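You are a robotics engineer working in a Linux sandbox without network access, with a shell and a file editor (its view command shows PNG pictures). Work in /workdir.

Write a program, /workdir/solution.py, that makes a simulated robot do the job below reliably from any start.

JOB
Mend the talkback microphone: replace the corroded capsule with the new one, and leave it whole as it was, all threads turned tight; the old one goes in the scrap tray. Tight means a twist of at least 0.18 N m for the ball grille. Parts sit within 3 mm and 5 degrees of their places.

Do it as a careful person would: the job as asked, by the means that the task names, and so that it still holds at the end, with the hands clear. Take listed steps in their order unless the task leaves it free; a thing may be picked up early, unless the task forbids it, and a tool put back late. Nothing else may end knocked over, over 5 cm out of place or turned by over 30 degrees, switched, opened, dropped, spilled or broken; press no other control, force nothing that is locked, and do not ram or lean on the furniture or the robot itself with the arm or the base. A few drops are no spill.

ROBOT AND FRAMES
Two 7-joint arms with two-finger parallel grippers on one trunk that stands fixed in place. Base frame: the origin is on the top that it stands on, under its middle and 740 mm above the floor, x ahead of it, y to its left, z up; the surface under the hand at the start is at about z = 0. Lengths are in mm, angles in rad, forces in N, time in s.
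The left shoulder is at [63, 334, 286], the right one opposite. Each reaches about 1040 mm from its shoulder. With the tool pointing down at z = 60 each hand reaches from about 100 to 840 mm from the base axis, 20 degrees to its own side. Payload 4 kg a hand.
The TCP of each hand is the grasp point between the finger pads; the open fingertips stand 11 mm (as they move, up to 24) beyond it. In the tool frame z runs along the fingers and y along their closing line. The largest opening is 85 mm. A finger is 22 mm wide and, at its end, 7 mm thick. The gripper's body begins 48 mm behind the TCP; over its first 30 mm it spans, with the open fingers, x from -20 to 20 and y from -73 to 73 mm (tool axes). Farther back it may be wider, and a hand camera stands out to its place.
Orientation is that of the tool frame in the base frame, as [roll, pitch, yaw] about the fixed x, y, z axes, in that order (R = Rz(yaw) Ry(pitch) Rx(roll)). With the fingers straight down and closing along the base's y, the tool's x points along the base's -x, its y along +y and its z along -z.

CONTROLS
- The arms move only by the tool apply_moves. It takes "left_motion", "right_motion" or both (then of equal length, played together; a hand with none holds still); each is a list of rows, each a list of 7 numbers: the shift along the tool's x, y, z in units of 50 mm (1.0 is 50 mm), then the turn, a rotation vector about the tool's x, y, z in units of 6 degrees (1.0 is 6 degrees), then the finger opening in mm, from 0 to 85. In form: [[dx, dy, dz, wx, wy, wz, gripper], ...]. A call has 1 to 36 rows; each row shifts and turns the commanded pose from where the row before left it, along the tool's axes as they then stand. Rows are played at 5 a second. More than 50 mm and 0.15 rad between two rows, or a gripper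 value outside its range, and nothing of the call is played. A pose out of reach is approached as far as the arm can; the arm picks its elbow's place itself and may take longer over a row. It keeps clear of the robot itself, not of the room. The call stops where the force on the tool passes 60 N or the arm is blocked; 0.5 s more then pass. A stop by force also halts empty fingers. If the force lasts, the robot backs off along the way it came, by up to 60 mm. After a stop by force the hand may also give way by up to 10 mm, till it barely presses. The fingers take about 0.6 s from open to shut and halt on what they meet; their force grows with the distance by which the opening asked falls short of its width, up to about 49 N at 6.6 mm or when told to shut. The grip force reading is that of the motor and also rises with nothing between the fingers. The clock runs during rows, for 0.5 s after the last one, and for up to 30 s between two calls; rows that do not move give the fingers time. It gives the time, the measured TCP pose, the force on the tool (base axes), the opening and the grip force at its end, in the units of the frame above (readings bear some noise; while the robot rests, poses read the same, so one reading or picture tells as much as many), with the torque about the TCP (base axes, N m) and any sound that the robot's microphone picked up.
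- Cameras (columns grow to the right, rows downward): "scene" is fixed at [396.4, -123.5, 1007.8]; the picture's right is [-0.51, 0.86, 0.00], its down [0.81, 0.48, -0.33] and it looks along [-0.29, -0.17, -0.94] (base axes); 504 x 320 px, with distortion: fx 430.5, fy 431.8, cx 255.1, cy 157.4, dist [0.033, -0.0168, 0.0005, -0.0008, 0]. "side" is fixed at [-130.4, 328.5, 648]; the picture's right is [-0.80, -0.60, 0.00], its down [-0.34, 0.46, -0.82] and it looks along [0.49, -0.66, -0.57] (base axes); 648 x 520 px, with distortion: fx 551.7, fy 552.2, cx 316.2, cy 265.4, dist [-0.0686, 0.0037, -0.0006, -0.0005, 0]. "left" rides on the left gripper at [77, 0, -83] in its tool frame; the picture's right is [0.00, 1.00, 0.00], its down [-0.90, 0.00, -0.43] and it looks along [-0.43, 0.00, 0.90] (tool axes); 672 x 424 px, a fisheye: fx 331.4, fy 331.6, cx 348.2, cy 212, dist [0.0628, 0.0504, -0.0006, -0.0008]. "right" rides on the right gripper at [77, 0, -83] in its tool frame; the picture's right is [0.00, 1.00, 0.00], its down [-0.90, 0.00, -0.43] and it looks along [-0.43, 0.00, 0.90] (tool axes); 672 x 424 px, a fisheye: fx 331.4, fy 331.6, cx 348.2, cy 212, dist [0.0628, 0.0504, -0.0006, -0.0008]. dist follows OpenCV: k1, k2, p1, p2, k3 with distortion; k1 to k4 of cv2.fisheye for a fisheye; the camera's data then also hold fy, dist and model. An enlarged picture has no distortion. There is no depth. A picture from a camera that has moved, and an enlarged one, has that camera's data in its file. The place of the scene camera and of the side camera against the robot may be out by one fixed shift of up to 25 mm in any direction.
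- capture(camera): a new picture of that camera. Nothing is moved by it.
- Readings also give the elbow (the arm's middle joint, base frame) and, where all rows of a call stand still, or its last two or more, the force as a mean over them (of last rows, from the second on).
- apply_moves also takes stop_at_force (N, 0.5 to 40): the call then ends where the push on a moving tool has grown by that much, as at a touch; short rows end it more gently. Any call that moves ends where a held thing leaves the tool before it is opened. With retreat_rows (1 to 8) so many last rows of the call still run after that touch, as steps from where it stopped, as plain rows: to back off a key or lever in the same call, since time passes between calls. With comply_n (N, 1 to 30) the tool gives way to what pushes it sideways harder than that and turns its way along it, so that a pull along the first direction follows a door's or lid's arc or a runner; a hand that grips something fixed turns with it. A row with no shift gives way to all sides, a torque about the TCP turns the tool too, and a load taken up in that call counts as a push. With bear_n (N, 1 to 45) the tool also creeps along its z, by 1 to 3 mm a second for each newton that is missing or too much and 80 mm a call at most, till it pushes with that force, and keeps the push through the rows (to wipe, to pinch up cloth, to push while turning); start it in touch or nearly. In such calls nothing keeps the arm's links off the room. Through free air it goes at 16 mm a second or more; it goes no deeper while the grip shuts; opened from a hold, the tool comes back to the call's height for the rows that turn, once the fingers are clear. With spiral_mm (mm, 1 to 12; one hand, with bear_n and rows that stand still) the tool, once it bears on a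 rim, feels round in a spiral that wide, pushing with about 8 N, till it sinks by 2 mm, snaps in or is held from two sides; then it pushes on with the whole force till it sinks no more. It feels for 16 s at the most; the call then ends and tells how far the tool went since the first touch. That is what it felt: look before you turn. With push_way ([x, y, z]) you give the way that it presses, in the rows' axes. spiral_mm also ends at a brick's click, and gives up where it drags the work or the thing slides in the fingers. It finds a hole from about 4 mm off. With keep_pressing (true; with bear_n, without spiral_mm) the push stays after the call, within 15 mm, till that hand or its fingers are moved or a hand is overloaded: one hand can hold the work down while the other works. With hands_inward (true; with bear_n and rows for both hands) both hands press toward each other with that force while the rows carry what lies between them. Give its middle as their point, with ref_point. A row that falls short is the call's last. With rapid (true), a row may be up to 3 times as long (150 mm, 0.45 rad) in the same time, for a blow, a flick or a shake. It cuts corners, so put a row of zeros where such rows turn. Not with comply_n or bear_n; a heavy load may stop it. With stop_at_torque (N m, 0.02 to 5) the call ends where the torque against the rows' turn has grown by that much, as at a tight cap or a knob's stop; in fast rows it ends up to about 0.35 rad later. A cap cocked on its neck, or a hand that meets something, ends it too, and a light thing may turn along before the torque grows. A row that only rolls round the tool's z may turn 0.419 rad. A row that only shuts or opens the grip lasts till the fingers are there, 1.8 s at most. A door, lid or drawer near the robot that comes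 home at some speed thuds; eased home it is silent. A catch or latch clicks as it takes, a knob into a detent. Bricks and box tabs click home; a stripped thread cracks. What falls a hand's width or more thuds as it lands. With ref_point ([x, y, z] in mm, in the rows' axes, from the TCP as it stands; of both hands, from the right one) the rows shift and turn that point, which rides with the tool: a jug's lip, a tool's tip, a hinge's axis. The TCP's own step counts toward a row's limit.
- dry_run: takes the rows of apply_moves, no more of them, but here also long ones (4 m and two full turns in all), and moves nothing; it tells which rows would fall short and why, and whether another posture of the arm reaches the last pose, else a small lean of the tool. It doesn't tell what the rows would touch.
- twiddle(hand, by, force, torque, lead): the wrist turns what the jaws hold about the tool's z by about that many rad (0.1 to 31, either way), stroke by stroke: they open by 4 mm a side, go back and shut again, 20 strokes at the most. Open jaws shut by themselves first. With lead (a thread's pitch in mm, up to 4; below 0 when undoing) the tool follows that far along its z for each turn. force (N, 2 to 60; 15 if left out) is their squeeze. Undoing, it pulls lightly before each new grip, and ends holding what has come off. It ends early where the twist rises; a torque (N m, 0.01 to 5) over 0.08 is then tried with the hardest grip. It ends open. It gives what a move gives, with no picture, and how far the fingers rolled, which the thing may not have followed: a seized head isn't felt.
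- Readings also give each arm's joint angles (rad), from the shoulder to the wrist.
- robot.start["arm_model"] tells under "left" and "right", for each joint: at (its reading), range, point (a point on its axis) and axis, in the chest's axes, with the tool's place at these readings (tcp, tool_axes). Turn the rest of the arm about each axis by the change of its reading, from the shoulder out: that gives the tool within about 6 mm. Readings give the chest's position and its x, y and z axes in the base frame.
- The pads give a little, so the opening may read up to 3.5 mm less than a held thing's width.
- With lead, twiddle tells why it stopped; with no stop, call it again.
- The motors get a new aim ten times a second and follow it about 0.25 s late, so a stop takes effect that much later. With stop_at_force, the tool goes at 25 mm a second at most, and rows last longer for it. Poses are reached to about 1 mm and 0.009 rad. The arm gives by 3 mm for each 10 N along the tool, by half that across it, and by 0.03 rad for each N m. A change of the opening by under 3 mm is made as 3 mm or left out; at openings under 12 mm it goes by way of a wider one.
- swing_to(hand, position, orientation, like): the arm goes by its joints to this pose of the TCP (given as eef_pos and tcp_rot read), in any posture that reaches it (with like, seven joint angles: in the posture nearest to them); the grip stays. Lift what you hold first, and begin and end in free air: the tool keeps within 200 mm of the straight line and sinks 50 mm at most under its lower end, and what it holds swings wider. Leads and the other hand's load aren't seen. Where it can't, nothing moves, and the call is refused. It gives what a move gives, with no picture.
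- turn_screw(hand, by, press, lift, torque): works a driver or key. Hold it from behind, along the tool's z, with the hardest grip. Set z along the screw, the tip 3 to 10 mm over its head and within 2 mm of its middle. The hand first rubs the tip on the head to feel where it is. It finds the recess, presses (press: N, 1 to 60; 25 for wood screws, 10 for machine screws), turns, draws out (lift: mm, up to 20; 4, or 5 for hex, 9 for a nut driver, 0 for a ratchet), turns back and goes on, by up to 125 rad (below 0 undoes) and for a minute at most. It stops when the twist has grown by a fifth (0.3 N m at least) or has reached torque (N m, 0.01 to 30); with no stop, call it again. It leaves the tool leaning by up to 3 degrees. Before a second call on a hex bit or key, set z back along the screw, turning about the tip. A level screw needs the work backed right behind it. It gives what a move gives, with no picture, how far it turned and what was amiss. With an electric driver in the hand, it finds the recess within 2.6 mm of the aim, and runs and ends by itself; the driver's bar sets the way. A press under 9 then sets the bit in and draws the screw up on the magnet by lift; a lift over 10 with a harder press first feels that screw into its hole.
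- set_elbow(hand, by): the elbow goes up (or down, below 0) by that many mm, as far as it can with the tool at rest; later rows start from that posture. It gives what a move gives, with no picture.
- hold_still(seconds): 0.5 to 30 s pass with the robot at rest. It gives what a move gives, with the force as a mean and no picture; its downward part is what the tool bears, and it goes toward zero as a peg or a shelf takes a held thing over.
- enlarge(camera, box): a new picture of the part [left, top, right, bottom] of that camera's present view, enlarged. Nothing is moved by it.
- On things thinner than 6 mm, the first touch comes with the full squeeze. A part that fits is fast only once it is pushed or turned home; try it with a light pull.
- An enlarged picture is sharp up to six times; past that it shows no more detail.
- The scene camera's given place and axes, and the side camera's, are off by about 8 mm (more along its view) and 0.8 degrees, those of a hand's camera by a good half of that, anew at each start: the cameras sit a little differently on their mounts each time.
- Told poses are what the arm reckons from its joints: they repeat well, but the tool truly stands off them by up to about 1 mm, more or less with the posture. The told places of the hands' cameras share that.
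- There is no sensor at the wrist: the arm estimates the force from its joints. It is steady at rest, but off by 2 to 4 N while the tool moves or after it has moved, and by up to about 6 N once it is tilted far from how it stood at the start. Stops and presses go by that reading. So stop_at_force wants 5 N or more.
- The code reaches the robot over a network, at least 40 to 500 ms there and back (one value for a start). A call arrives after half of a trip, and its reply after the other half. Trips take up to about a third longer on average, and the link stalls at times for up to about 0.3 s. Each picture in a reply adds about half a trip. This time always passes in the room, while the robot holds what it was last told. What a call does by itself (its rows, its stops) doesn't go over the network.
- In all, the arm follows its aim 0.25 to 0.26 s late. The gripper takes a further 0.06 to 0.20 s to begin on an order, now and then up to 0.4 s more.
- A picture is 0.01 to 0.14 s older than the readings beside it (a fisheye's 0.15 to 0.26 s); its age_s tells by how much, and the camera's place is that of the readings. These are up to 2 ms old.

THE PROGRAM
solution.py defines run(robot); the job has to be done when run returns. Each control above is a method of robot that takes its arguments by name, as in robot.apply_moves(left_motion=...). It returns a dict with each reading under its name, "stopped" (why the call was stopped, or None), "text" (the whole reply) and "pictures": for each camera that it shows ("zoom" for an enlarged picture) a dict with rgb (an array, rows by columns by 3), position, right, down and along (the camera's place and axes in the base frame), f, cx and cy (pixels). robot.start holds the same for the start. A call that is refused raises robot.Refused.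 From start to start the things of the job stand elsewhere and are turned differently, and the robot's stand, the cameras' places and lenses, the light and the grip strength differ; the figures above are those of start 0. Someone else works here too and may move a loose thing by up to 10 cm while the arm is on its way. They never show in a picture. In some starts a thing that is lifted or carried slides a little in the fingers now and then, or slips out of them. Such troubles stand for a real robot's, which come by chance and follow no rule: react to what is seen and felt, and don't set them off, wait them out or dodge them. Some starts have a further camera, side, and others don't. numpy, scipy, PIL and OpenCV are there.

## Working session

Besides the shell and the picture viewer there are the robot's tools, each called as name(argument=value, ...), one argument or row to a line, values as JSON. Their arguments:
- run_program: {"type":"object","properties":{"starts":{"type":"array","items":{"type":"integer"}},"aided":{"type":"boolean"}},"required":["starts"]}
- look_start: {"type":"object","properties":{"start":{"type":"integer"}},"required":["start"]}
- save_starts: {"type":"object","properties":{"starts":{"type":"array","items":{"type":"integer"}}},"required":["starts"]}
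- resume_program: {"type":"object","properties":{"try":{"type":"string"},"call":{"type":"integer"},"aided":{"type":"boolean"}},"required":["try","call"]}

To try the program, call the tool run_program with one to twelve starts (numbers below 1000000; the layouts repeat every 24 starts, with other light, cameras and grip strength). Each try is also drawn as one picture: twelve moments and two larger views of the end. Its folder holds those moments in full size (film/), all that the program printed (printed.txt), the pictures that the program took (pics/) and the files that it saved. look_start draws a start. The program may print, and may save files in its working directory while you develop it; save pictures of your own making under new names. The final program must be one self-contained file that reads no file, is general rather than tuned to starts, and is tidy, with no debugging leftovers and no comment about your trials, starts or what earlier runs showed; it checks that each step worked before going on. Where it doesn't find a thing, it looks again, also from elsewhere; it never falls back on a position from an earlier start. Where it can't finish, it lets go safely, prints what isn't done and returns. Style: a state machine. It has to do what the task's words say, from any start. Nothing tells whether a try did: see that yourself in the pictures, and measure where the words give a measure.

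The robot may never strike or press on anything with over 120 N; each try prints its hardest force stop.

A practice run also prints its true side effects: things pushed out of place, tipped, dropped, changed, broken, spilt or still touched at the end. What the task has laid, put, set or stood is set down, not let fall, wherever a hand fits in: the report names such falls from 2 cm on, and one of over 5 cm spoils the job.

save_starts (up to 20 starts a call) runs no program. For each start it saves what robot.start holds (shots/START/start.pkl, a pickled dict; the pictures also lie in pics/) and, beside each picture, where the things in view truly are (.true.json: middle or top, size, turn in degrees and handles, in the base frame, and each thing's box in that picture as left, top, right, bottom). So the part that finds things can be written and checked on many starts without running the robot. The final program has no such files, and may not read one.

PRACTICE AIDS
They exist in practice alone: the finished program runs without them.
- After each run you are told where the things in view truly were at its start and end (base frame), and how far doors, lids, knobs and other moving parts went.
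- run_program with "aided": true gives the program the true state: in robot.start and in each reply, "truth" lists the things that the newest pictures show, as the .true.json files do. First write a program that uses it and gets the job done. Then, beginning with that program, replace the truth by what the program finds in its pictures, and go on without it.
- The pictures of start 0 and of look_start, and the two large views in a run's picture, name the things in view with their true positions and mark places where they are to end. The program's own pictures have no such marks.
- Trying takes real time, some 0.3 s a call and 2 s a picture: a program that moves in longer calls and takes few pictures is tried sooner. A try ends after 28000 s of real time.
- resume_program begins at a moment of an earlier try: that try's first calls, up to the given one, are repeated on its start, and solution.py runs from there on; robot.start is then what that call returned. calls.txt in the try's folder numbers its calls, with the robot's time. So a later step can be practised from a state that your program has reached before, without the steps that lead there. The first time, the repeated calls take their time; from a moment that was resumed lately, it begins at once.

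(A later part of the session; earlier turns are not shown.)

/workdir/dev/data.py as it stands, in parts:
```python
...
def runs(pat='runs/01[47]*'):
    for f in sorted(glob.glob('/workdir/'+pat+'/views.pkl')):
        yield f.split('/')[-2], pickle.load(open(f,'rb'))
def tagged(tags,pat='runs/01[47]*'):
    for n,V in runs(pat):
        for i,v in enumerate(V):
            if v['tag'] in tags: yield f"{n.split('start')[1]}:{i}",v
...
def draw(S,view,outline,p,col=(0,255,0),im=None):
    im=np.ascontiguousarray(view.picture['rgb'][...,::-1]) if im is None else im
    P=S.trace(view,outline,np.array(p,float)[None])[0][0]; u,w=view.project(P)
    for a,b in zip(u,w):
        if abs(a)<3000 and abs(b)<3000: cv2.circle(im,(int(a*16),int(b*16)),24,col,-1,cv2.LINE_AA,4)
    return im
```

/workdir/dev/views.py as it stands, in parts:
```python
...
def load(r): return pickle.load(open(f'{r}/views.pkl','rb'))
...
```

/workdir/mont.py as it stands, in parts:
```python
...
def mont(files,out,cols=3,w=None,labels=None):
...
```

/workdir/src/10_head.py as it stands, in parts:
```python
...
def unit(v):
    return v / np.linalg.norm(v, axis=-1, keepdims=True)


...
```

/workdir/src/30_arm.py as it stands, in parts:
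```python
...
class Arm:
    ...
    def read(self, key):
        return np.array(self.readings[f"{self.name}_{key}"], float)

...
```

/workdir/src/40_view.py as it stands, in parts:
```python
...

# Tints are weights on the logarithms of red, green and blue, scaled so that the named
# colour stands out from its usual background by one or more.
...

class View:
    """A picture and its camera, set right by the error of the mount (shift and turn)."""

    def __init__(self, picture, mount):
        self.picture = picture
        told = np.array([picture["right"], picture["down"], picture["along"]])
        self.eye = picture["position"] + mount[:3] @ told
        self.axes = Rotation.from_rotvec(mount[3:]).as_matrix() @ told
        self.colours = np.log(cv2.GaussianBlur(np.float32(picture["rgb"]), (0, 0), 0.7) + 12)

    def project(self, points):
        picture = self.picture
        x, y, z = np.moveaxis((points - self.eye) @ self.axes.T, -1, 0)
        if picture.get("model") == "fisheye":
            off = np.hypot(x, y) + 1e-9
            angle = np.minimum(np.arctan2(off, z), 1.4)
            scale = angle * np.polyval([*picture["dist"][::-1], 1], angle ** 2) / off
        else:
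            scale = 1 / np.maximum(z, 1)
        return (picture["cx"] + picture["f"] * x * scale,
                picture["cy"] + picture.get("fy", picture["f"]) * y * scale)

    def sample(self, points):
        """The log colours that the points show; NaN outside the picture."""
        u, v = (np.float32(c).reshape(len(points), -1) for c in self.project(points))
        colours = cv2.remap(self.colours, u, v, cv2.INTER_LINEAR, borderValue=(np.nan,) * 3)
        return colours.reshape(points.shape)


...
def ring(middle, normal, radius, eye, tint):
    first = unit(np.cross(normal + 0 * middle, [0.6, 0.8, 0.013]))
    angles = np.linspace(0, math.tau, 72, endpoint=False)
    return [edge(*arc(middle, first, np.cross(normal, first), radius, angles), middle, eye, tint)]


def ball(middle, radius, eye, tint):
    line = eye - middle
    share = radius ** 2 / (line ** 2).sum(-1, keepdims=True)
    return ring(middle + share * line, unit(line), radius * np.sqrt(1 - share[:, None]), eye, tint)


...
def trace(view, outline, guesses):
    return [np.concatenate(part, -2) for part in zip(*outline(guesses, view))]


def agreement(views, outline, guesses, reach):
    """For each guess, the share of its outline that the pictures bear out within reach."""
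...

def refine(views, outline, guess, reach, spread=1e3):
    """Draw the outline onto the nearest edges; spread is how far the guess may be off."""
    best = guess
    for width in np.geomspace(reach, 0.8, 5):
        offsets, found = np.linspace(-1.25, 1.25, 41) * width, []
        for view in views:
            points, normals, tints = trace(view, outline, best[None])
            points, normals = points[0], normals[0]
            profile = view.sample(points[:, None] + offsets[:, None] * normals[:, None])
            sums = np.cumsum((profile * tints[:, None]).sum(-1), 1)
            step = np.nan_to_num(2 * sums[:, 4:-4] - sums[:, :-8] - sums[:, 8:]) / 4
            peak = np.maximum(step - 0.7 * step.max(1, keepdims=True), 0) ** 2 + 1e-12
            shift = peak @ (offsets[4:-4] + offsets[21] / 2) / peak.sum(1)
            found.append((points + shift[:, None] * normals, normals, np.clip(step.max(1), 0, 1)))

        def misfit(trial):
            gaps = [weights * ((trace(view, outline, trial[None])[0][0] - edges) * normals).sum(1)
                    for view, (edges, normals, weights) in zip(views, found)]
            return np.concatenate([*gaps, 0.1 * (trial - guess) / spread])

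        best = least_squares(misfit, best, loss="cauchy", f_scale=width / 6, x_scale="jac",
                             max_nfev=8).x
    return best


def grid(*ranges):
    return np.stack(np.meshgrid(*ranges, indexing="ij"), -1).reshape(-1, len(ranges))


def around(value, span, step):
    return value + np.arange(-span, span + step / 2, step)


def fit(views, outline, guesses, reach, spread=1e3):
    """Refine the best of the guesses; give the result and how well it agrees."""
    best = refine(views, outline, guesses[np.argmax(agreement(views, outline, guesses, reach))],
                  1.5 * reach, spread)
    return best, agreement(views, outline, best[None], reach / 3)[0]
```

View /workdir/v/a.png

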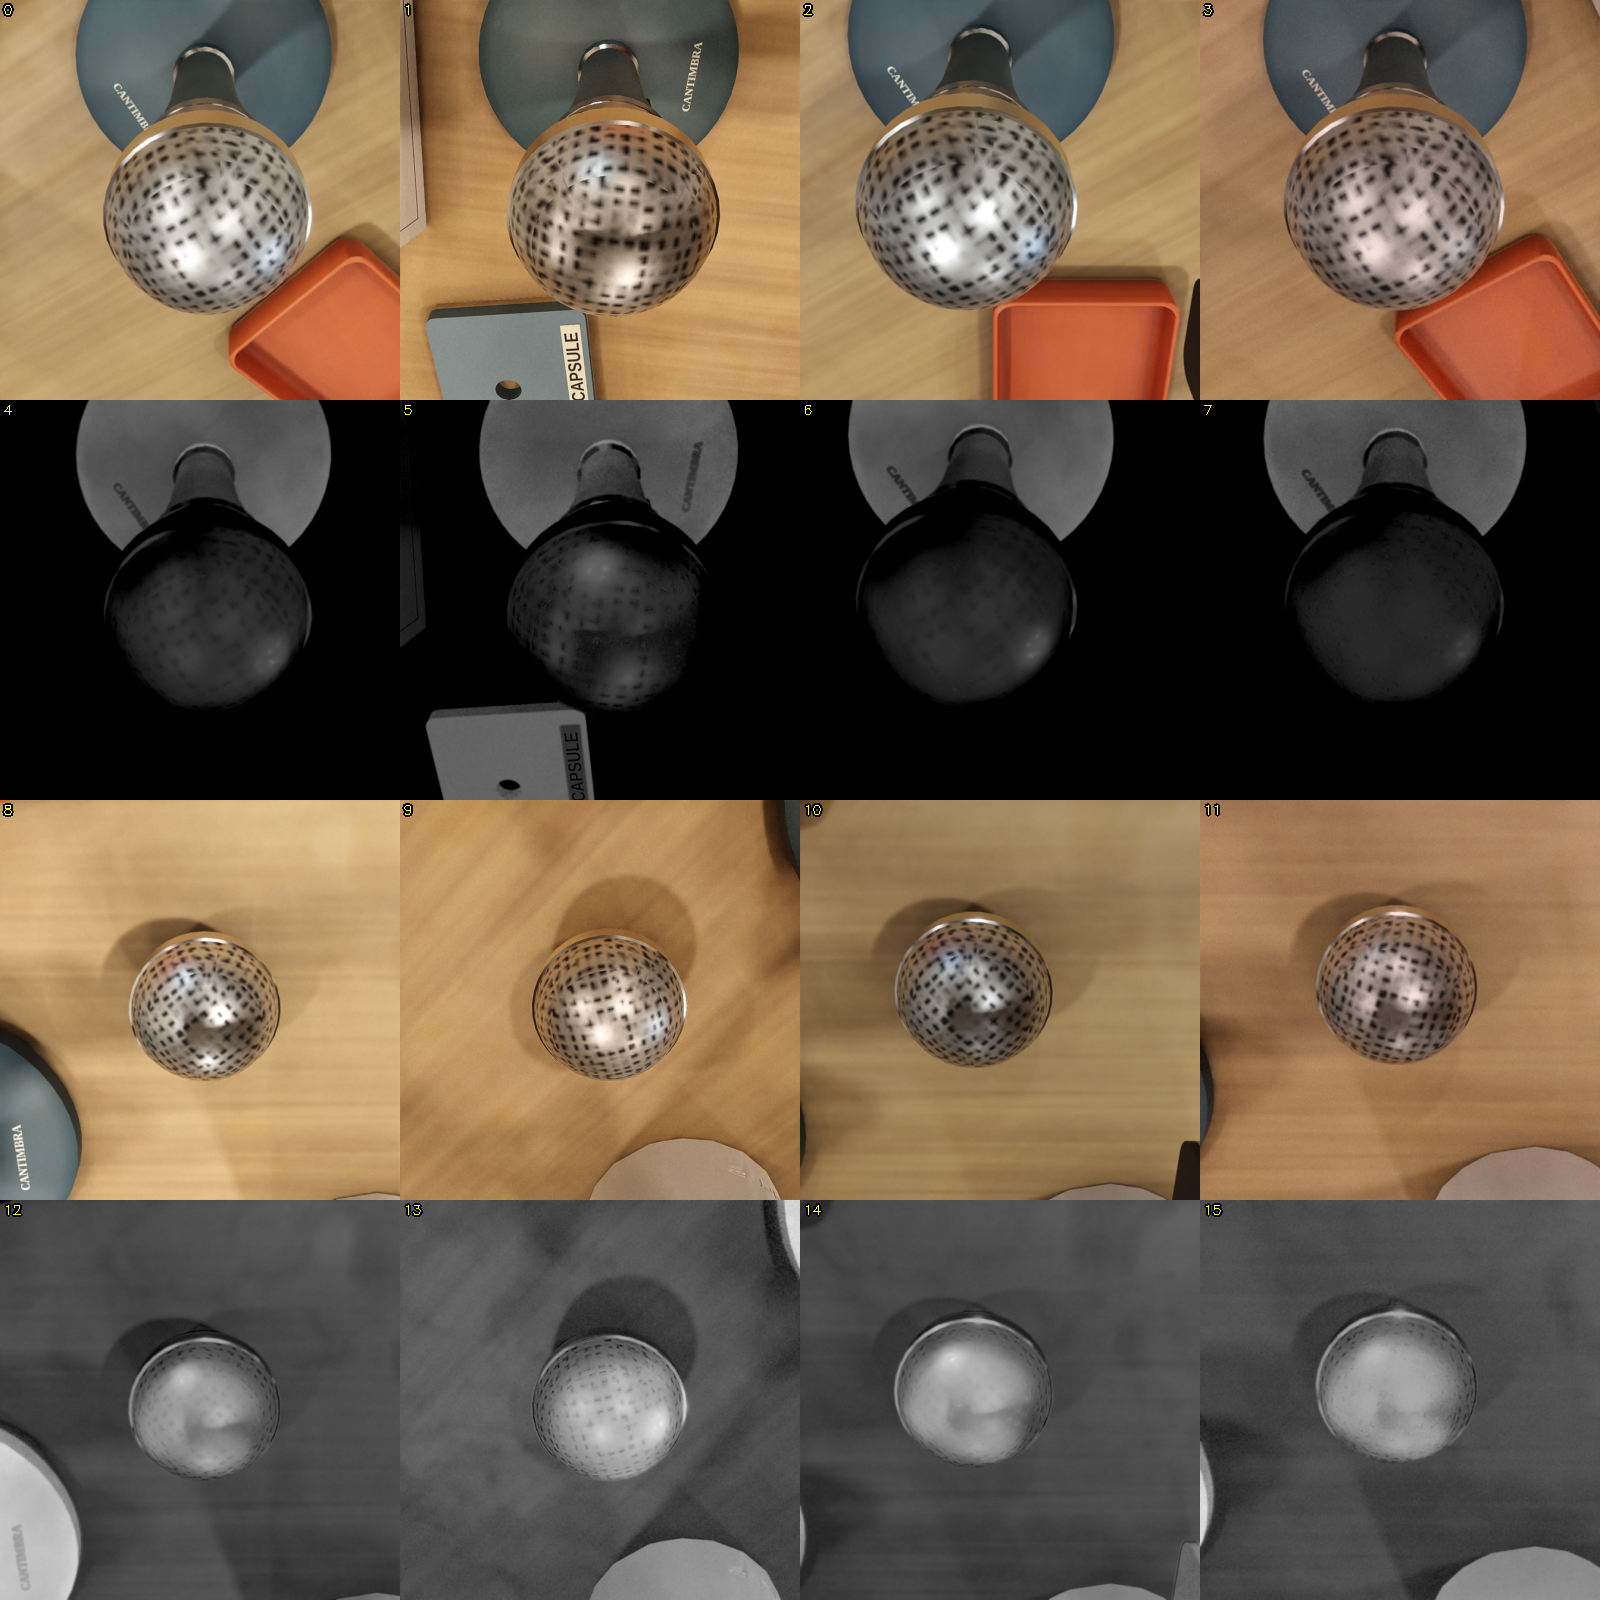

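```bash
cd /workdir && python3 - <<'E'
s=open('src/40_view.py').read()
a=s.index('# Tints are'); b=s.index('class View')
s=s[:a]+'''# A tint weighs the logarithms of red, green, blue and of how busy the picture is. It is scaled
# so that what it names stands out from the usual background by one or more.
TEAL, GREY = np.array([-2.0, 0, 2, 0]), np.array([-4.0, 0, 4, 0])
GOLD, RED = np.array([0.0, 5, -5, 0]), np.array([3.0, -3, 0, 0])
DARK, BROWN = np.array([-1.0, -1, 0, 0]), np.array([1.0, -3, 0, 0])
MESH = np.array([0.0, 0, 0, 1])


'''+s[b:]
s=s.replace('''        self.colours = np.log(cv2.GaussianBlur(np.float32(picture["rgb"]), (0, 0), 0.7) + 12)
''','''        colours = np.log(cv2.GaussianBlur(np.float32(picture["rgb"]), (0, 0), 0.8) + 12)
        slope = np.linalg.norm(np.dstack(np.gradient(colours, axis=(0, 1))), axis=2)
        self.colours = np.dstack([colours, np.log(cv2.GaussianBlur(slope, (0, 0), 1.0) + 0.01)])
''').replace("(np.nan,) * 3","(np.nan,) * 4").replace("colours.reshape(points.shape)","colours.reshape(*points.shape[:-1], 4)")
open('src/40_view.py','w').write(s)
E
cat > dev/t_cal.py <<'E'
import sys; sys.path.insert(0,'/workdir/dev'); from data import *
S=lib(10,20,40); Z=np.zeros(6); R=S.Rotation
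def cal(g,view):
    g=g[0]; told=view.axes; eye=view.eye+g[4:7]@told; axes=R.from_rotvec(g[7:10]).as_matrix()@told; M=axes.T@told
    parts=S.ring(np.array([[g[0],g[1],g[12]]]),S.UP,60.,eye,S.TEAL)+S.ball(np.array([[g[0]+g[2],g[1]+g[3],g[10]]]),g[11],eye,S.MESH)
    return [((p-eye)@M+view.eye,n@M,t) for p,n,t in parts]
ims=[]
for n,V in runs():
    vs=[S.View(v['pic'],Z) for v in V if v['tag'] in('cal','grille near')]; m=np.array(V[2]['all']['talkback microphone']['centre'][:2])
    for sp in ((.001,1,3),(.001,.001,.001)):
        g=S.refine(vs,cal,np.array([*m,0,0,0,0,0,0,0,0,157,26.6,9.]),14.,np.array([100,100,1,1,3,3,3,.006,.006,.006,*sp]))
        print(n[4:],g[:2]-m,g[:2]+g[2:4]-m,g[4:7],np.degrees(g[7:10]),g[10:],S.agreement(vs,cal,g[None],.8))
    ims.append(draw(S,vs[3],cal,g))
mont(ims[:3],'v/a.png',3,640)
E
python3 dev/t_cal.py
```

```text
start5 [0.54 1.85] [0.27 1.23] [-0.3   1.48 -3.09] [-0.36  0.04  0.14] [157.    26.98   9.85] [0.73]
start5 [0.62 1.94] [0.31 1.22] [-0.1   2.19 -0.76] [-0.58  0.09  0.07] [157.   26.6   9. ] [0.73]
start13 [ 0.05 -0.16] [ 0.27 -0.26] [-28.97   7.4   -0.7 ] [-0.59 -8.92 18.94] [157.    26.96  10.01] [0.75]
start13 [ 0.06 -0.02] [ 0.3  -0.25] [-25.72   6.93   0.93] [-0.79 -7.96 16.97] [157.   26.6   9. ] [0.74]
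start24 [0.83 0.92] [0.85 0.74] [-2.33  1.34 -1.85] [-0.16 -0.02  0.  ] [157.    27.21  11.74] [0.77]
start24 [0.69 1.03] [0.91 0.79] [-2.34  2.8   1.83] [-0.62 -0.01 -0.04] [157.   26.6   9. ] [0.76]
start25 [0.48 0.28] [ 0.48 -0.11] [8.79 1.12 1.63] [ 0.39 -0.01 -0.08] [157.    27.33  12.88] [0.72]
start25 [0.44 0.13] [ 0.49 -0.16] [8.45 2.86 6.1 ] [-0.16 -0.07 -0.09] [157.   26.6   9. ] [0.7]
start26 [-0.81 -1.84] [-0.45 -1.27] [1.59 2.85 5.09] [ 0.17 -0.    0.02] [157.    26.96   9.95] [0.74]
start26 [-0.79 -1.88] [-0.44 -1.21] [1.55 3.49 7.1 ] [-0.05 -0.02  0.02] [157.   26.6   9. ] [0.72]
start28 [0.62 0.41] [0.29 0.32] [ 0.67 -3.82 -0.86] [0.46 0.07 0.05] [157.    27.14  10.7 ] [0.75]
start28 [0.65 0.31] [0.36 0.34] [ 6.27 -2.21  3.01] [ 0.04  1.83 -3.65] [157.   26.6   9. ] [0.74]
start30 [1.01 0.21] [0.67 0.17] [-15.62   0.74   5.66] [ 0.08 -4.92 10.18] [157.    27.26  12.25] [0.76]
start30 [1.03 0.01] [0.71 0.1 ] [-5.98  1.19  9.58] [-0.45 -1.83  3.71] [157.   26.6   9. ] [0.74]
start34 [-0.21  0.28] [0.01 0.26] [ 1.48  0.47 -3.57] [-0.17 -0.    0.07] [157.    27.19  11.34] [0.77]
start34 [-0.19  0.18] [0.06 0.29] [1.41 1.73 0.02] [-0.58 -0.01  0.04] [157.   26.6   9. ] [0.75]
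start35 [0.11 0.11] [0.06 0.26] [ 0.57 -1.07 -0.7 ] [ 0.28 -0.32 -0.11] [157.    27.15  11.01] [0.76]
start35 [0.13 0.01] [0.11 0.22] [0.48 0.22 2.61] [-0.12 -0.35 -0.02] [157.   26.6   9. ] [0.75]
```

View /workdir/v/a.png

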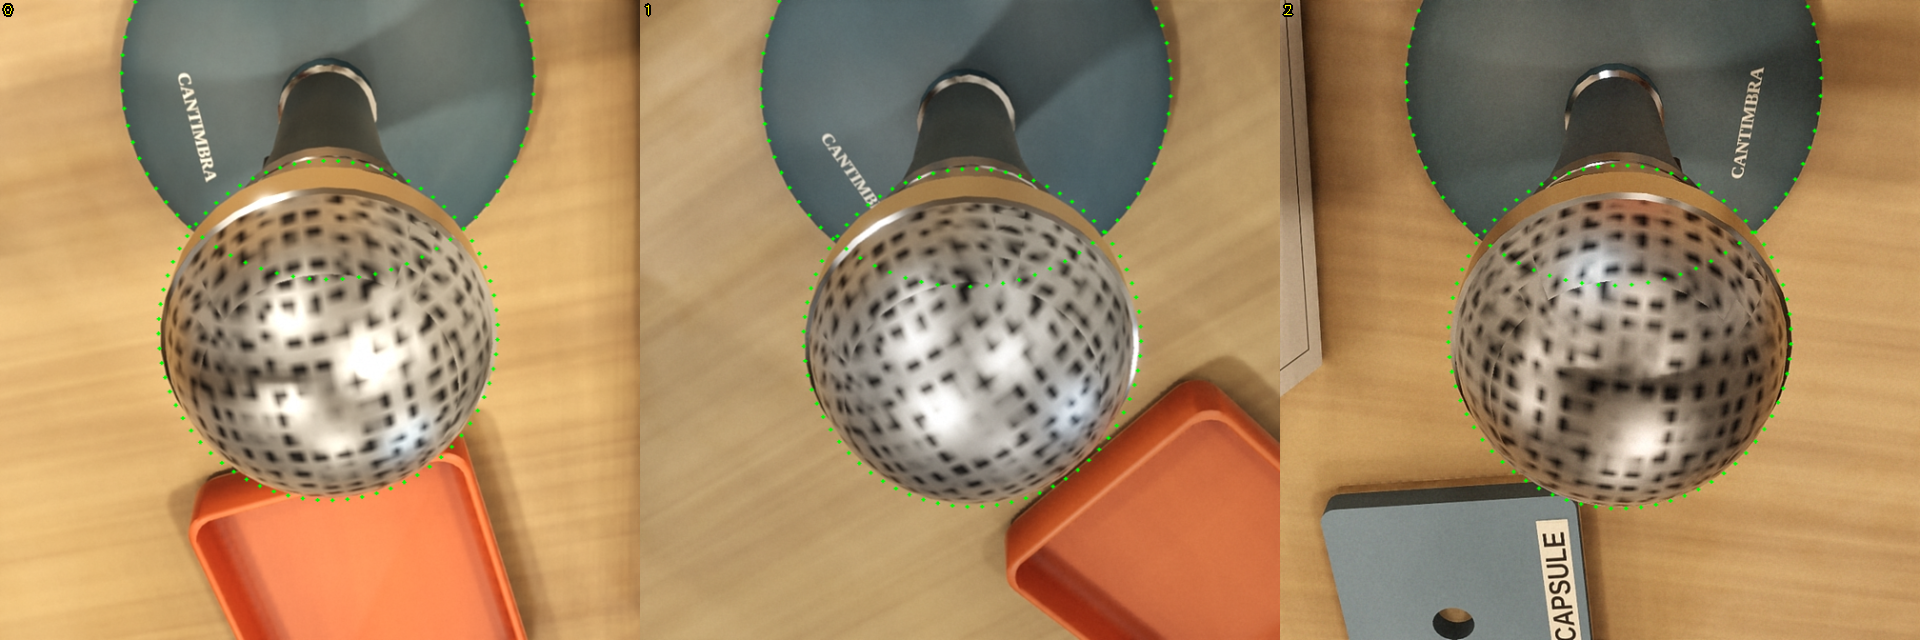

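```bash
cd /workdir && python3 - <<'E'
s=open('src/40_view.py').read()
a=s.index('def refine'); b=s.index('def grid')
s=s[:a]+'''def refine(views, outline, guess, reach, spread):
    """Draw the outline onto the nearest edges; spread is how far each value may be off."""
    best, spread = guess, np.broadcast_to(spread, guess.shape)
    for width in np.geomspace(reach, min(reach, 0.8), 7):
        offsets, rows = np.linspace(-1.25, 1.25, 41) * width, []
        for view in views:
            points, normals, tints = trace(view, outline, np.vstack([best, best + np.diag(spread) / 1e3]))
            profile = view.sample(points[0, :, None] + offsets[:, None] * normals[0, :, None])
            sums = np.cumsum((profile * tints[:, None]).sum(-1), 1)
            step = np.nan_to_num(2 * sums[:, 4:-4] - sums[:, :-8] - sums[:, 8:]) / 4
            peak = np.maximum(step - 0.7 * step.max(1, keepdims=True), 0) ** 2 + 1e-12
            gaps = peak @ (offsets[4:-4] + offsets[21] / 2) / peak.sum(1)
            slopes = 1e3 * ((points[1:] - points[0]) * normals[0]).sum(-1)
            rows.append(np.vstack([gaps, np.clip(step.max(1), 0, 1) ** 2, slopes]))
        gaps, trust, *slopes = np.hstack(rows)
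        slopes, change = np.array(slopes), np.zeros(len(best))
        for scale in width / np.array([1, 2, 4, 6, 6]):
            weighted = slopes * trust / (scale ** 2 + (gaps - change @ slopes) ** 2)
            change = np.linalg.solve(weighted @ slopes.T + np.eye(len(best)),
                                     weighted @ gaps + (guess - best) / spread)
        best = best + change * spread
    return best


'''+s[b:].replace('spread=1e3','spread=10.0')
open('src/40_view.py','w').write(s)
E
cat > dev/t_cal.py <<'E'
import sys; sys.path.insert(0,'/workdir/dev'); from data import *
S=lib(10,20,40); Z=np.zeros(6); R=S.Rotation
def cal(g,view):
    eye=view.eye+g[:,4:7]@view.axes; M=(R.from_rotvec(g[:,7:10]).as_matrix()@view.axes).transpose(0,2,1)@view.axes
    parts=S.ring(g[:,[0,1,12]],S.UP,60.,eye[0],S.TEAL)+S.ball(g[:,[0,1,10]]+g[:,[2,3,3]]*[1,1,0],g[:,11:12],eye[0],S.MESH)
    return [((p-eye[:,None])@M+view.eye,n@M,t) for p,n,t in parts]
mounts={}; ims=[]
for n,V in runs():
    vs=[S.View(v['pic'],Z) for v in V if v['tag'] in('cal','grille near')]; m=np.array(V[2]['all']['talkback microphone']['centre'][:2])
    for sp in ((.001,1,3),(.001,.001,.001)):
        g=S.refine(vs,cal,np.array([*m,0,0,0,0,0,0,0,0,157,27.1,11.]),20.,np.array([10,10,.5,.5,4,4,4,.005,.005,.005,*sp]))
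        print(n[4:],g[:2]-m,g[:2]+g[2:4]-m,g[4:7],np.degrees(g[7:10]),g[10:],S.agreement(vs,cal,g[None],.8))
    mounts[n]=(V[2]['hand'],g[4:10])
    for v in V:
        if v['tag'] in('socket','seated') and v['hand']==V[2]['hand']:
            w=S.View(v['pic'],g[4:10]); m=np.array(v['all']['talkback microphone']['centre'][:2]); z,r,t=(136,7,S.DARK) if v['tag']=='socket' else (162,9.7,S.GREY)
            o=lambda g,view:S.ring(np.c_[g[:,:2],z+0*g[:,0]],S.UP,g[:,2:,None],view.eye,t)
            p,s=S.fit([w],o,S.grid(S.around(m[0],6,1),S.around(m[1],6,1),[r]),1.); print('      ',v['tag'],p[:2]-m,p[2].round(3),s.round(2)); ims.append(draw(S,w,o,p))
pickle.dump(mounts,open('/workdir/dev/mounts.pkl','wb'))
mont(ims,'v/a.png',7,270)
E
python3 dev/t_cal.py
```

```text
Traceback (most recent call last):
  File "/workdir/dev/t_cal.py", line 11, in <module>
    g=S.refine(vs,cal,np.array([*m,0,0,0,0,0,0,0,0,157,27.1,11.]),20.,np.array([10,10,.5,.5,4,4,4,.005,.005,.005,*sp]))
  File "S", line 368, in refine
  File "S", line 348, in trace
  File "/workdir/dev/t_cal.py", line 5, in cal
    parts=S.ring(g[:,[0,1,12]],S.UP,60.,eye[0],S.TEAL)+S.ball(g[:,[0,1,10]]+g[:,[2,3,3]]*[1,1,0],g[:,11:12],eye[0],S.MESH)
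                                                       ~~~~~~^^^^^^^^^^^^^^^^^^^^^^^^^^^^^^^^^^^^^^^^^^^^^^^^^^^^^^^^^^^^^
  File "S", line 328, in ball
  File "S", line 322, in ring
  File "S", line 316, in arc
ValueError: operands could not be broadcast together with shapes (14,14,1) (14,72,3) 
```

View /workdir/v/a.png

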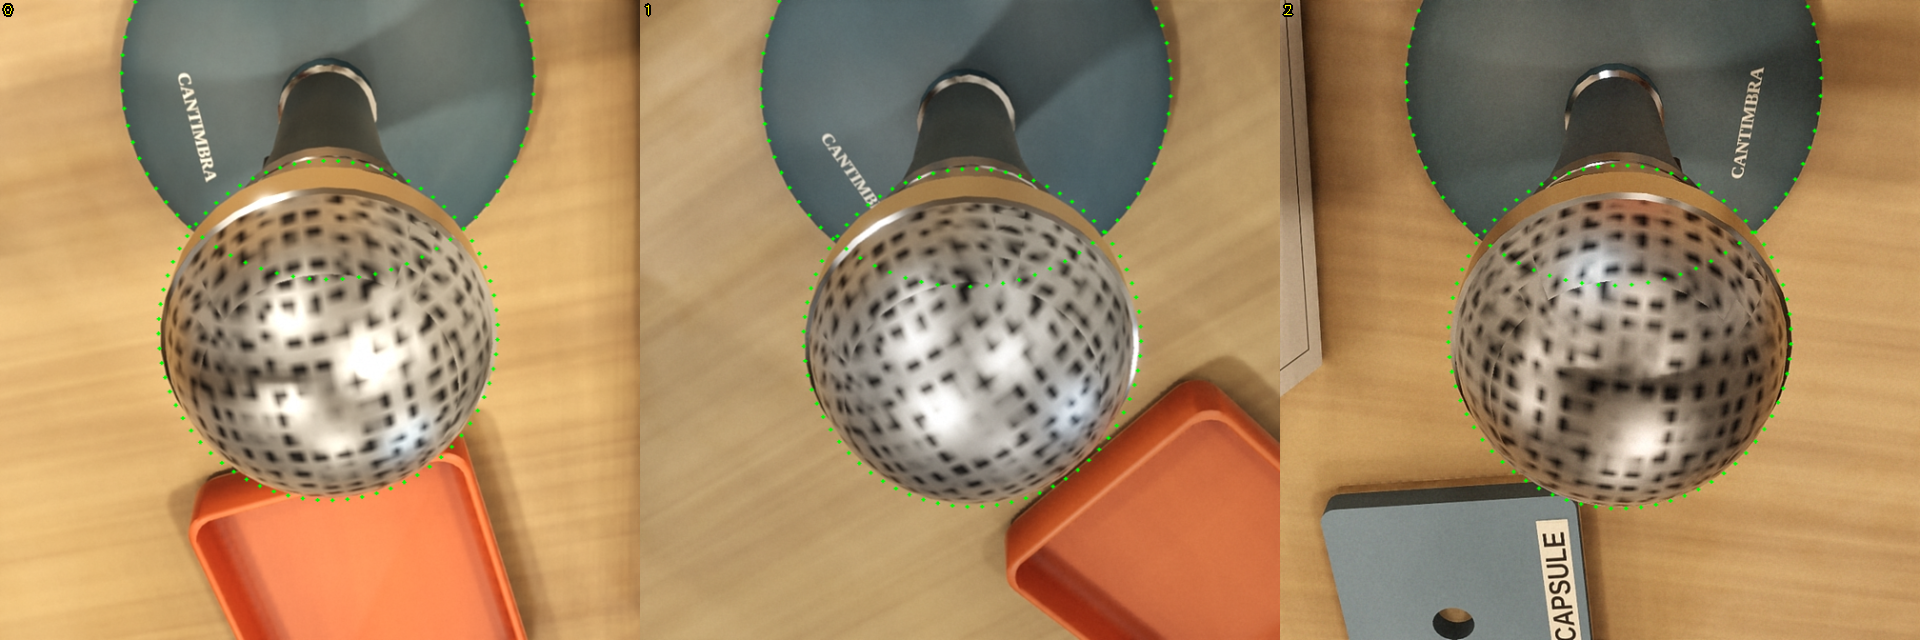

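```bash
cd /workdir && sed -i 's/    return ring(middle + share \* line, unit(line), radius \* np.sqrt(1 - share\[:, None\]), eye, tint)/    return ring(middle + share * line, unit(line), (radius * np.sqrt(1 - share))[:, None], eye, tint)/' src/40_view.py && python3 dev/t_cal.py
```

```text
start5 [0.43 1.67] [0.25 1.22] [-0.3   1.02 -4.62] [-0.22  0.05  0.03] [157.   27.2  10.8] [0.7]
start5 [0.43 1.65] [0.24 1.22] [-0.3   1.18 -4.04] [-0.27  0.05  0.02] [157.   27.1  11. ] [0.7]
start13 [0.27 0.05] [ 0.32 -0.13] [-1.76  1.88 -4.53] [-0.49 -0.01  0.  ] [157.    27.07  11.09] [0.74]
start13 [0.26 0.01] [ 0.31 -0.14] [-1.73  1.85 -4.74] [-0.48 -0.01  0.01] [157.   27.1  11. ] [0.74]
start24 [0.82 0.9 ] [0.81 0.72] [-2.26  1.25 -2.02] [-0.14 -0.   -0.01] [157.    27.26  11.78] [0.76]
start24 [0.78 0.94] [0.81 0.73] [-2.24  1.66 -1.  ] [-0.27  0.   -0.01] [157.   27.1  11. ] [0.76]
       socket [0.51 1.08] 7.284 1.0
       seated [-4.28 -2.52] 8.908 0.35
start25 [0.56 0.19] [ 0.48 -0.07] [8.52 1.18 1.58] [ 0.38 -0.08  0.02] [157.    27.33  12.8 ] [0.72]
start25 [0.48 0.14] [ 0.5  -0.07] [8.42 1.73 3.12] [ 0.21 -0.09  0.01] [157.   27.1  11. ] [0.71]
       socket [-0.38 -0.88] 7.204 1.0
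start26 [-0.79 -1.77] [-0.5  -1.24] [1.54 2.61 4.53] [ 0.24 -0.01 -0.  ] [157.    27.07  10.64] [0.74]
start26 [-0.78 -1.74] [-0.5  -1.24] [1.54 2.5  4.3 ] [ 0.28 -0.01  0.  ] [157.   27.1  11. ] [0.74]
       socket [ 0.11 -0.9 ] 7.258 1.0
start28 [0.62 0.38] [0.28 0.35] [ 0.67 -3.66 -0.49] [0.41 0.07 0.03] [157.    27.12  10.5 ] [0.75]
start28 [0.62 0.41] [0.27 0.35] [ 0.63 -3.71 -0.46] [0.42 0.06 0.03] [157.   27.1  11. ] [0.75]
       socket [0.47 0.2 ] 7.246 1.0
start30 [0.91 0.13] [0.62 0.09] [-1.09 -0.46  5.11] [ 0.01 -0.14  0.02] [157.    27.12  10.68] [0.75]
start30 [0.95 0.14] [0.63 0.09] [-1.07 -0.44  5.21] [ 0.   -0.13  0.02] [157.   27.1  11. ] [0.75]
       socket [0.66 0.1 ] 7.241 0.99
start34 [-0.24  0.27] [0.01 0.3 ] [ 1.48  0.26 -4.25] [-0.1   0.01  0.02] [157.    27.29  11.87] [0.77]
start34 [-0.22  0.27] [0.03 0.3 ] [ 1.45  0.68 -2.98] [-0.24 -0.    0.02] [157.   27.1  11. ] [0.77]
       socket [-0.1   0.06] 7.266 1.0
       seated [7.   8.83] 9.348 0.27
start35 [0.13 0.08] [0.05 0.28] [ 0.64 -0.98 -0.64] [ 0.26 -0.29 -0.14] [157.    27.16  10.78] [0.76]
start35 [0.1  0.12] [0.06 0.28] [ 0.64 -0.92 -0.32] [ 0.23 -0.3  -0.13] [157.   27.1  11. ] [0.76]
       socket [0.29 0.42] 7.251 1.0
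```

```bash
cd /workdir && cat > dev/t_face.py <<'E'
import sys; sys.path.insert(0,'/workdir/dev'); from data import *
S=lib(10,20,40); Z=np.zeros(6); R=S.Rotation; mounts=pickle.load(open('/workdir/dev/mounts.pkl','rb')); ims=[]
for n,V in runs():
    hand,mount=mounts[n]
    for i,v in enumerate(V):
        if n.split('start')[1] not in('5','25','26','24','34'): continue
        w=S.View(v['pic'],mount if v['hand']==hand else Z); c=v['all']['new capsule']
        if v['tag'] in('insert face','insert near','inserted','released','seat','seated') and c['tilt']<5:
            top=np.array([*c['centre'][:2],c['foot_top_z'][1]])
            o=lambda g,view:S.ring(g[:,:3],S.unit(np.c_[g[:,3:5],1+0*g[:,0]]),g[:,5:,None],view.eye,S.TEAL*.7)
            p,s=S.fit([w],o,S.grid(S.around(top[0],8,1),S.around(top[1],8,1),[top[2]],[0],[0],[9.7]),1.,np.array([5,5,5,.1,.1,1e-4]))
            q=S.refine([w],o,np.r_[p[:2],top[2],0,0,9.7],2.,np.array([5,5,1e-3,.1,.1,1]))
            print(n[4:],v['tag'],v['hand']==hand,p[:3]-top,np.degrees(p[3:5]),s.round(2),'R at true z',q[5].round(3),q[:3]-top); ims.append(draw(S,w,o,p))
        if v['tag']=='insert socket':
            m=np.array([*v['all']['talkback microphone']['centre'][:2],136])
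            o=lambda g,view:S.ring(g[:,:3],S.UP,7.25,view.eye,S.DARK)
            p,s=S.fit([w],o,S.grid(S.around(m[0],8,1),S.around(m[1],8,1),[136]),1.,np.array([5,5,5.]))
            print(n[4:],v['tag'],v['hand']==hand,p-m,s.round(2)); ims.append(draw(S,w,o,p))
mont(ims,'v/a.png',7,270)
E
python3 dev/t_face.py
```

```text
start5 insert face False [ 1.77  2.52 -2.16] [-0.09  0.46] 1.0 R at true z 9.482 [ 2.12  3.93 -0.  ]
start5 insert socket False [2.81 5.63 2.96] 1.0
start5 insert near False [ 1.75  2.49 -0.75] [2.54 3.32] 0.79 R at true z 9.615 [ 1.88  3.01 -0.  ]
start5 inserted False [ 2.14  2.96 -0.02] [-1.81  5.33] 0.85 R at true z 9.697 [ 2.14  2.98 -0.  ]
start5 released False [ 5.45 14.96 12.41] [-0.07  0.58] 0.96 R at true z 10.153 [ 5.81 13.48  0.  ]
start5 seat False [-5.35 -4.06 19.27] [-0.78 -0.03] 0.91 R at true z 10.959 [2.43 0.2  0.  ]
start5 seated False [-5.27 -3.8  19.49] [-0.94 -0.06] 0.9 R at true z 10.978 [2.76 0.51 0.  ]
start24 insert socket True [0.38 1.86 0.83] 1.0
start25 insert face False [-1.18  2.4   2.15] [1.89 0.48] 0.74 R at true z 10.026 [-2.08 -0.64  0.  ]
start25 insert socket False [-3.45  1.04  1.6 ] 1.0
start25 insert near False [-0.8   2.91  2.96] [3.62 1.14] 0.77 R at true z 10.174 [-2.03 -1.26  0.  ]
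start25 inserted False [-0.85  2.87  1.91] [2.22 2.76] 0.79 R at true z 9.996 [-1.66  0.16  0.  ]
start25 released False [-3.07 -1.34  1.23] [ 1.79 -0.15] 0.69 R at true z 9.905 [-3.76 -3.84  0.  ]
start25 seat False [-2.98  0.02  0.54] [ 0.63 -5.46] 0.74 R at true z 9.746 [-2.81  0.19  0.  ]
start25 seated False [-2.91  0.04  0.04] [ 0.22 -5.47] 0.73 R at true z 9.708 [-2.89  0.05  0.  ]
start26 insert socket False [ 0.4  -7.69 -1.02] 1.0
start34 insert socket True [ 0.37 -0.42  1.18] 1.0
```

View /workdir/v/a.png

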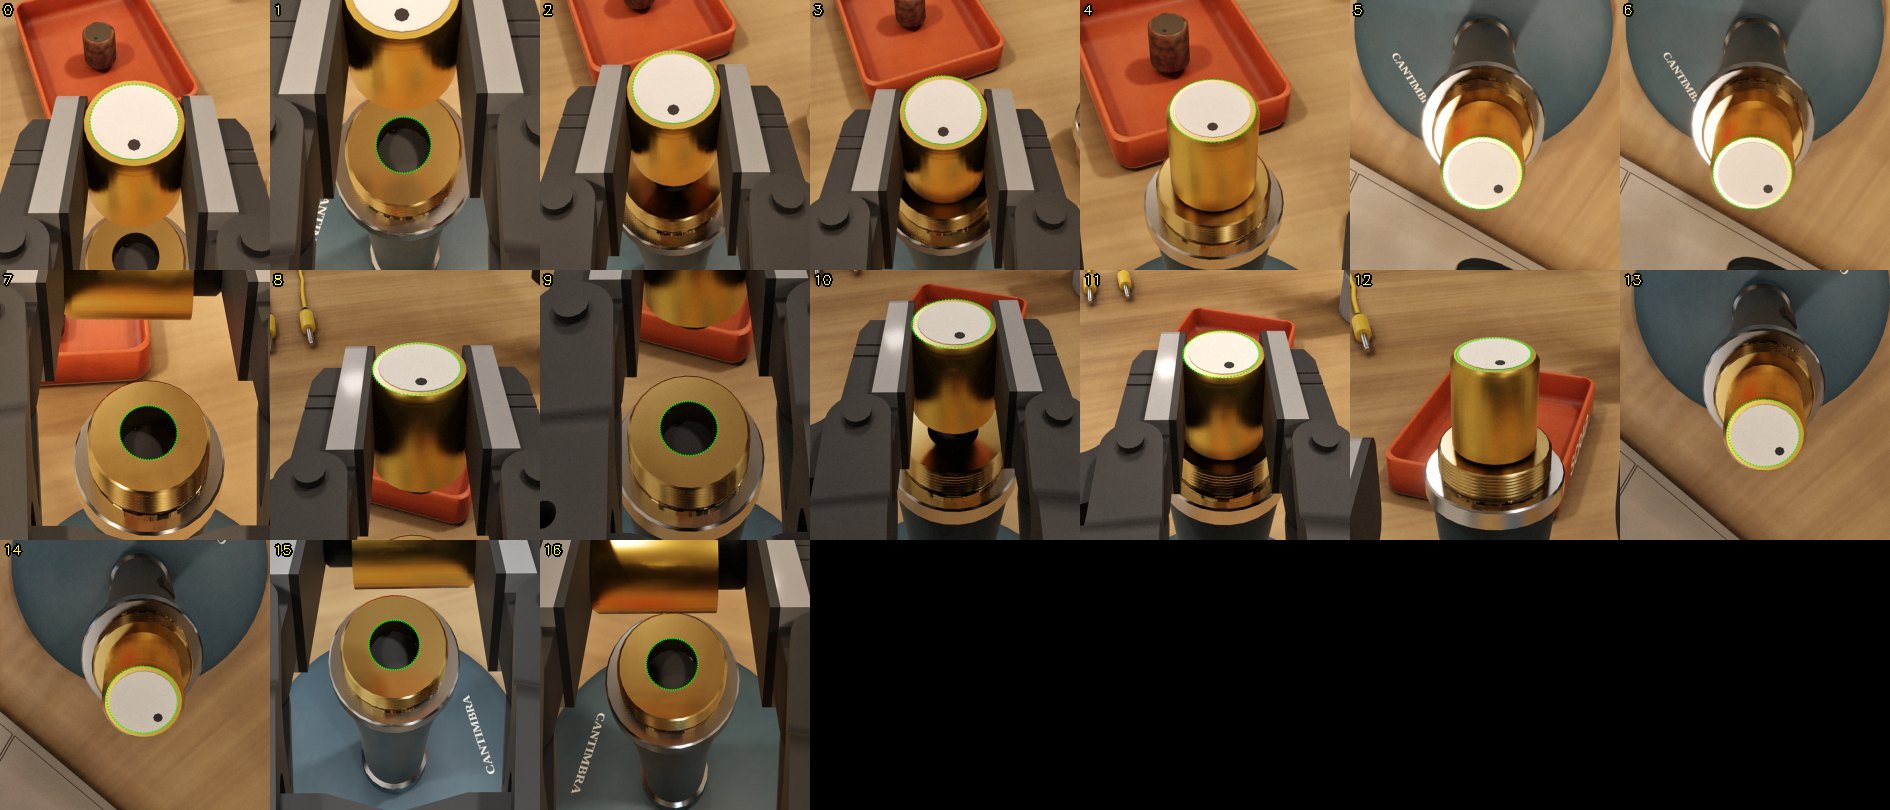

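```bash
cd /workdir && python3 - <<'E'
import sys; sys.path.insert(0,'dev'); from data import *
L=[x for x in tagged(['insert face','new held','seated']) if x[0] in('5:18','5:20','5:26','25:21','25:23','25:29','30:21','30:27','35:21','26:21','26:27','24:26')]
print([(n,v['tag']) for n,v in L]); ims=[]
for n,v in L:
    im=bgr(v); h=im.shape[0]; y=int(h*(.42 if v['tag']=='seated' else .2)); ims.append(im[y:y+int(h*.42),int(h*.29):int(h*.75)])
mont(ims,'v/a.png',4,460,[n+v['tag'] for n,v in L])
E
```

```text
[('5:18', 'new held'), ('5:20', 'insert face'), ('5:26', 'seated'), ('24:26', 'new held'), ('25:21', 'new held'), ('25:23', 'insert face'), ('25:29', 'seated'), ('26:21', 'new held'), ('26:27', 'new held'), ('30:21', 'new held'), ('30:27', 'new held'), ('35:21', 'new held')]
```

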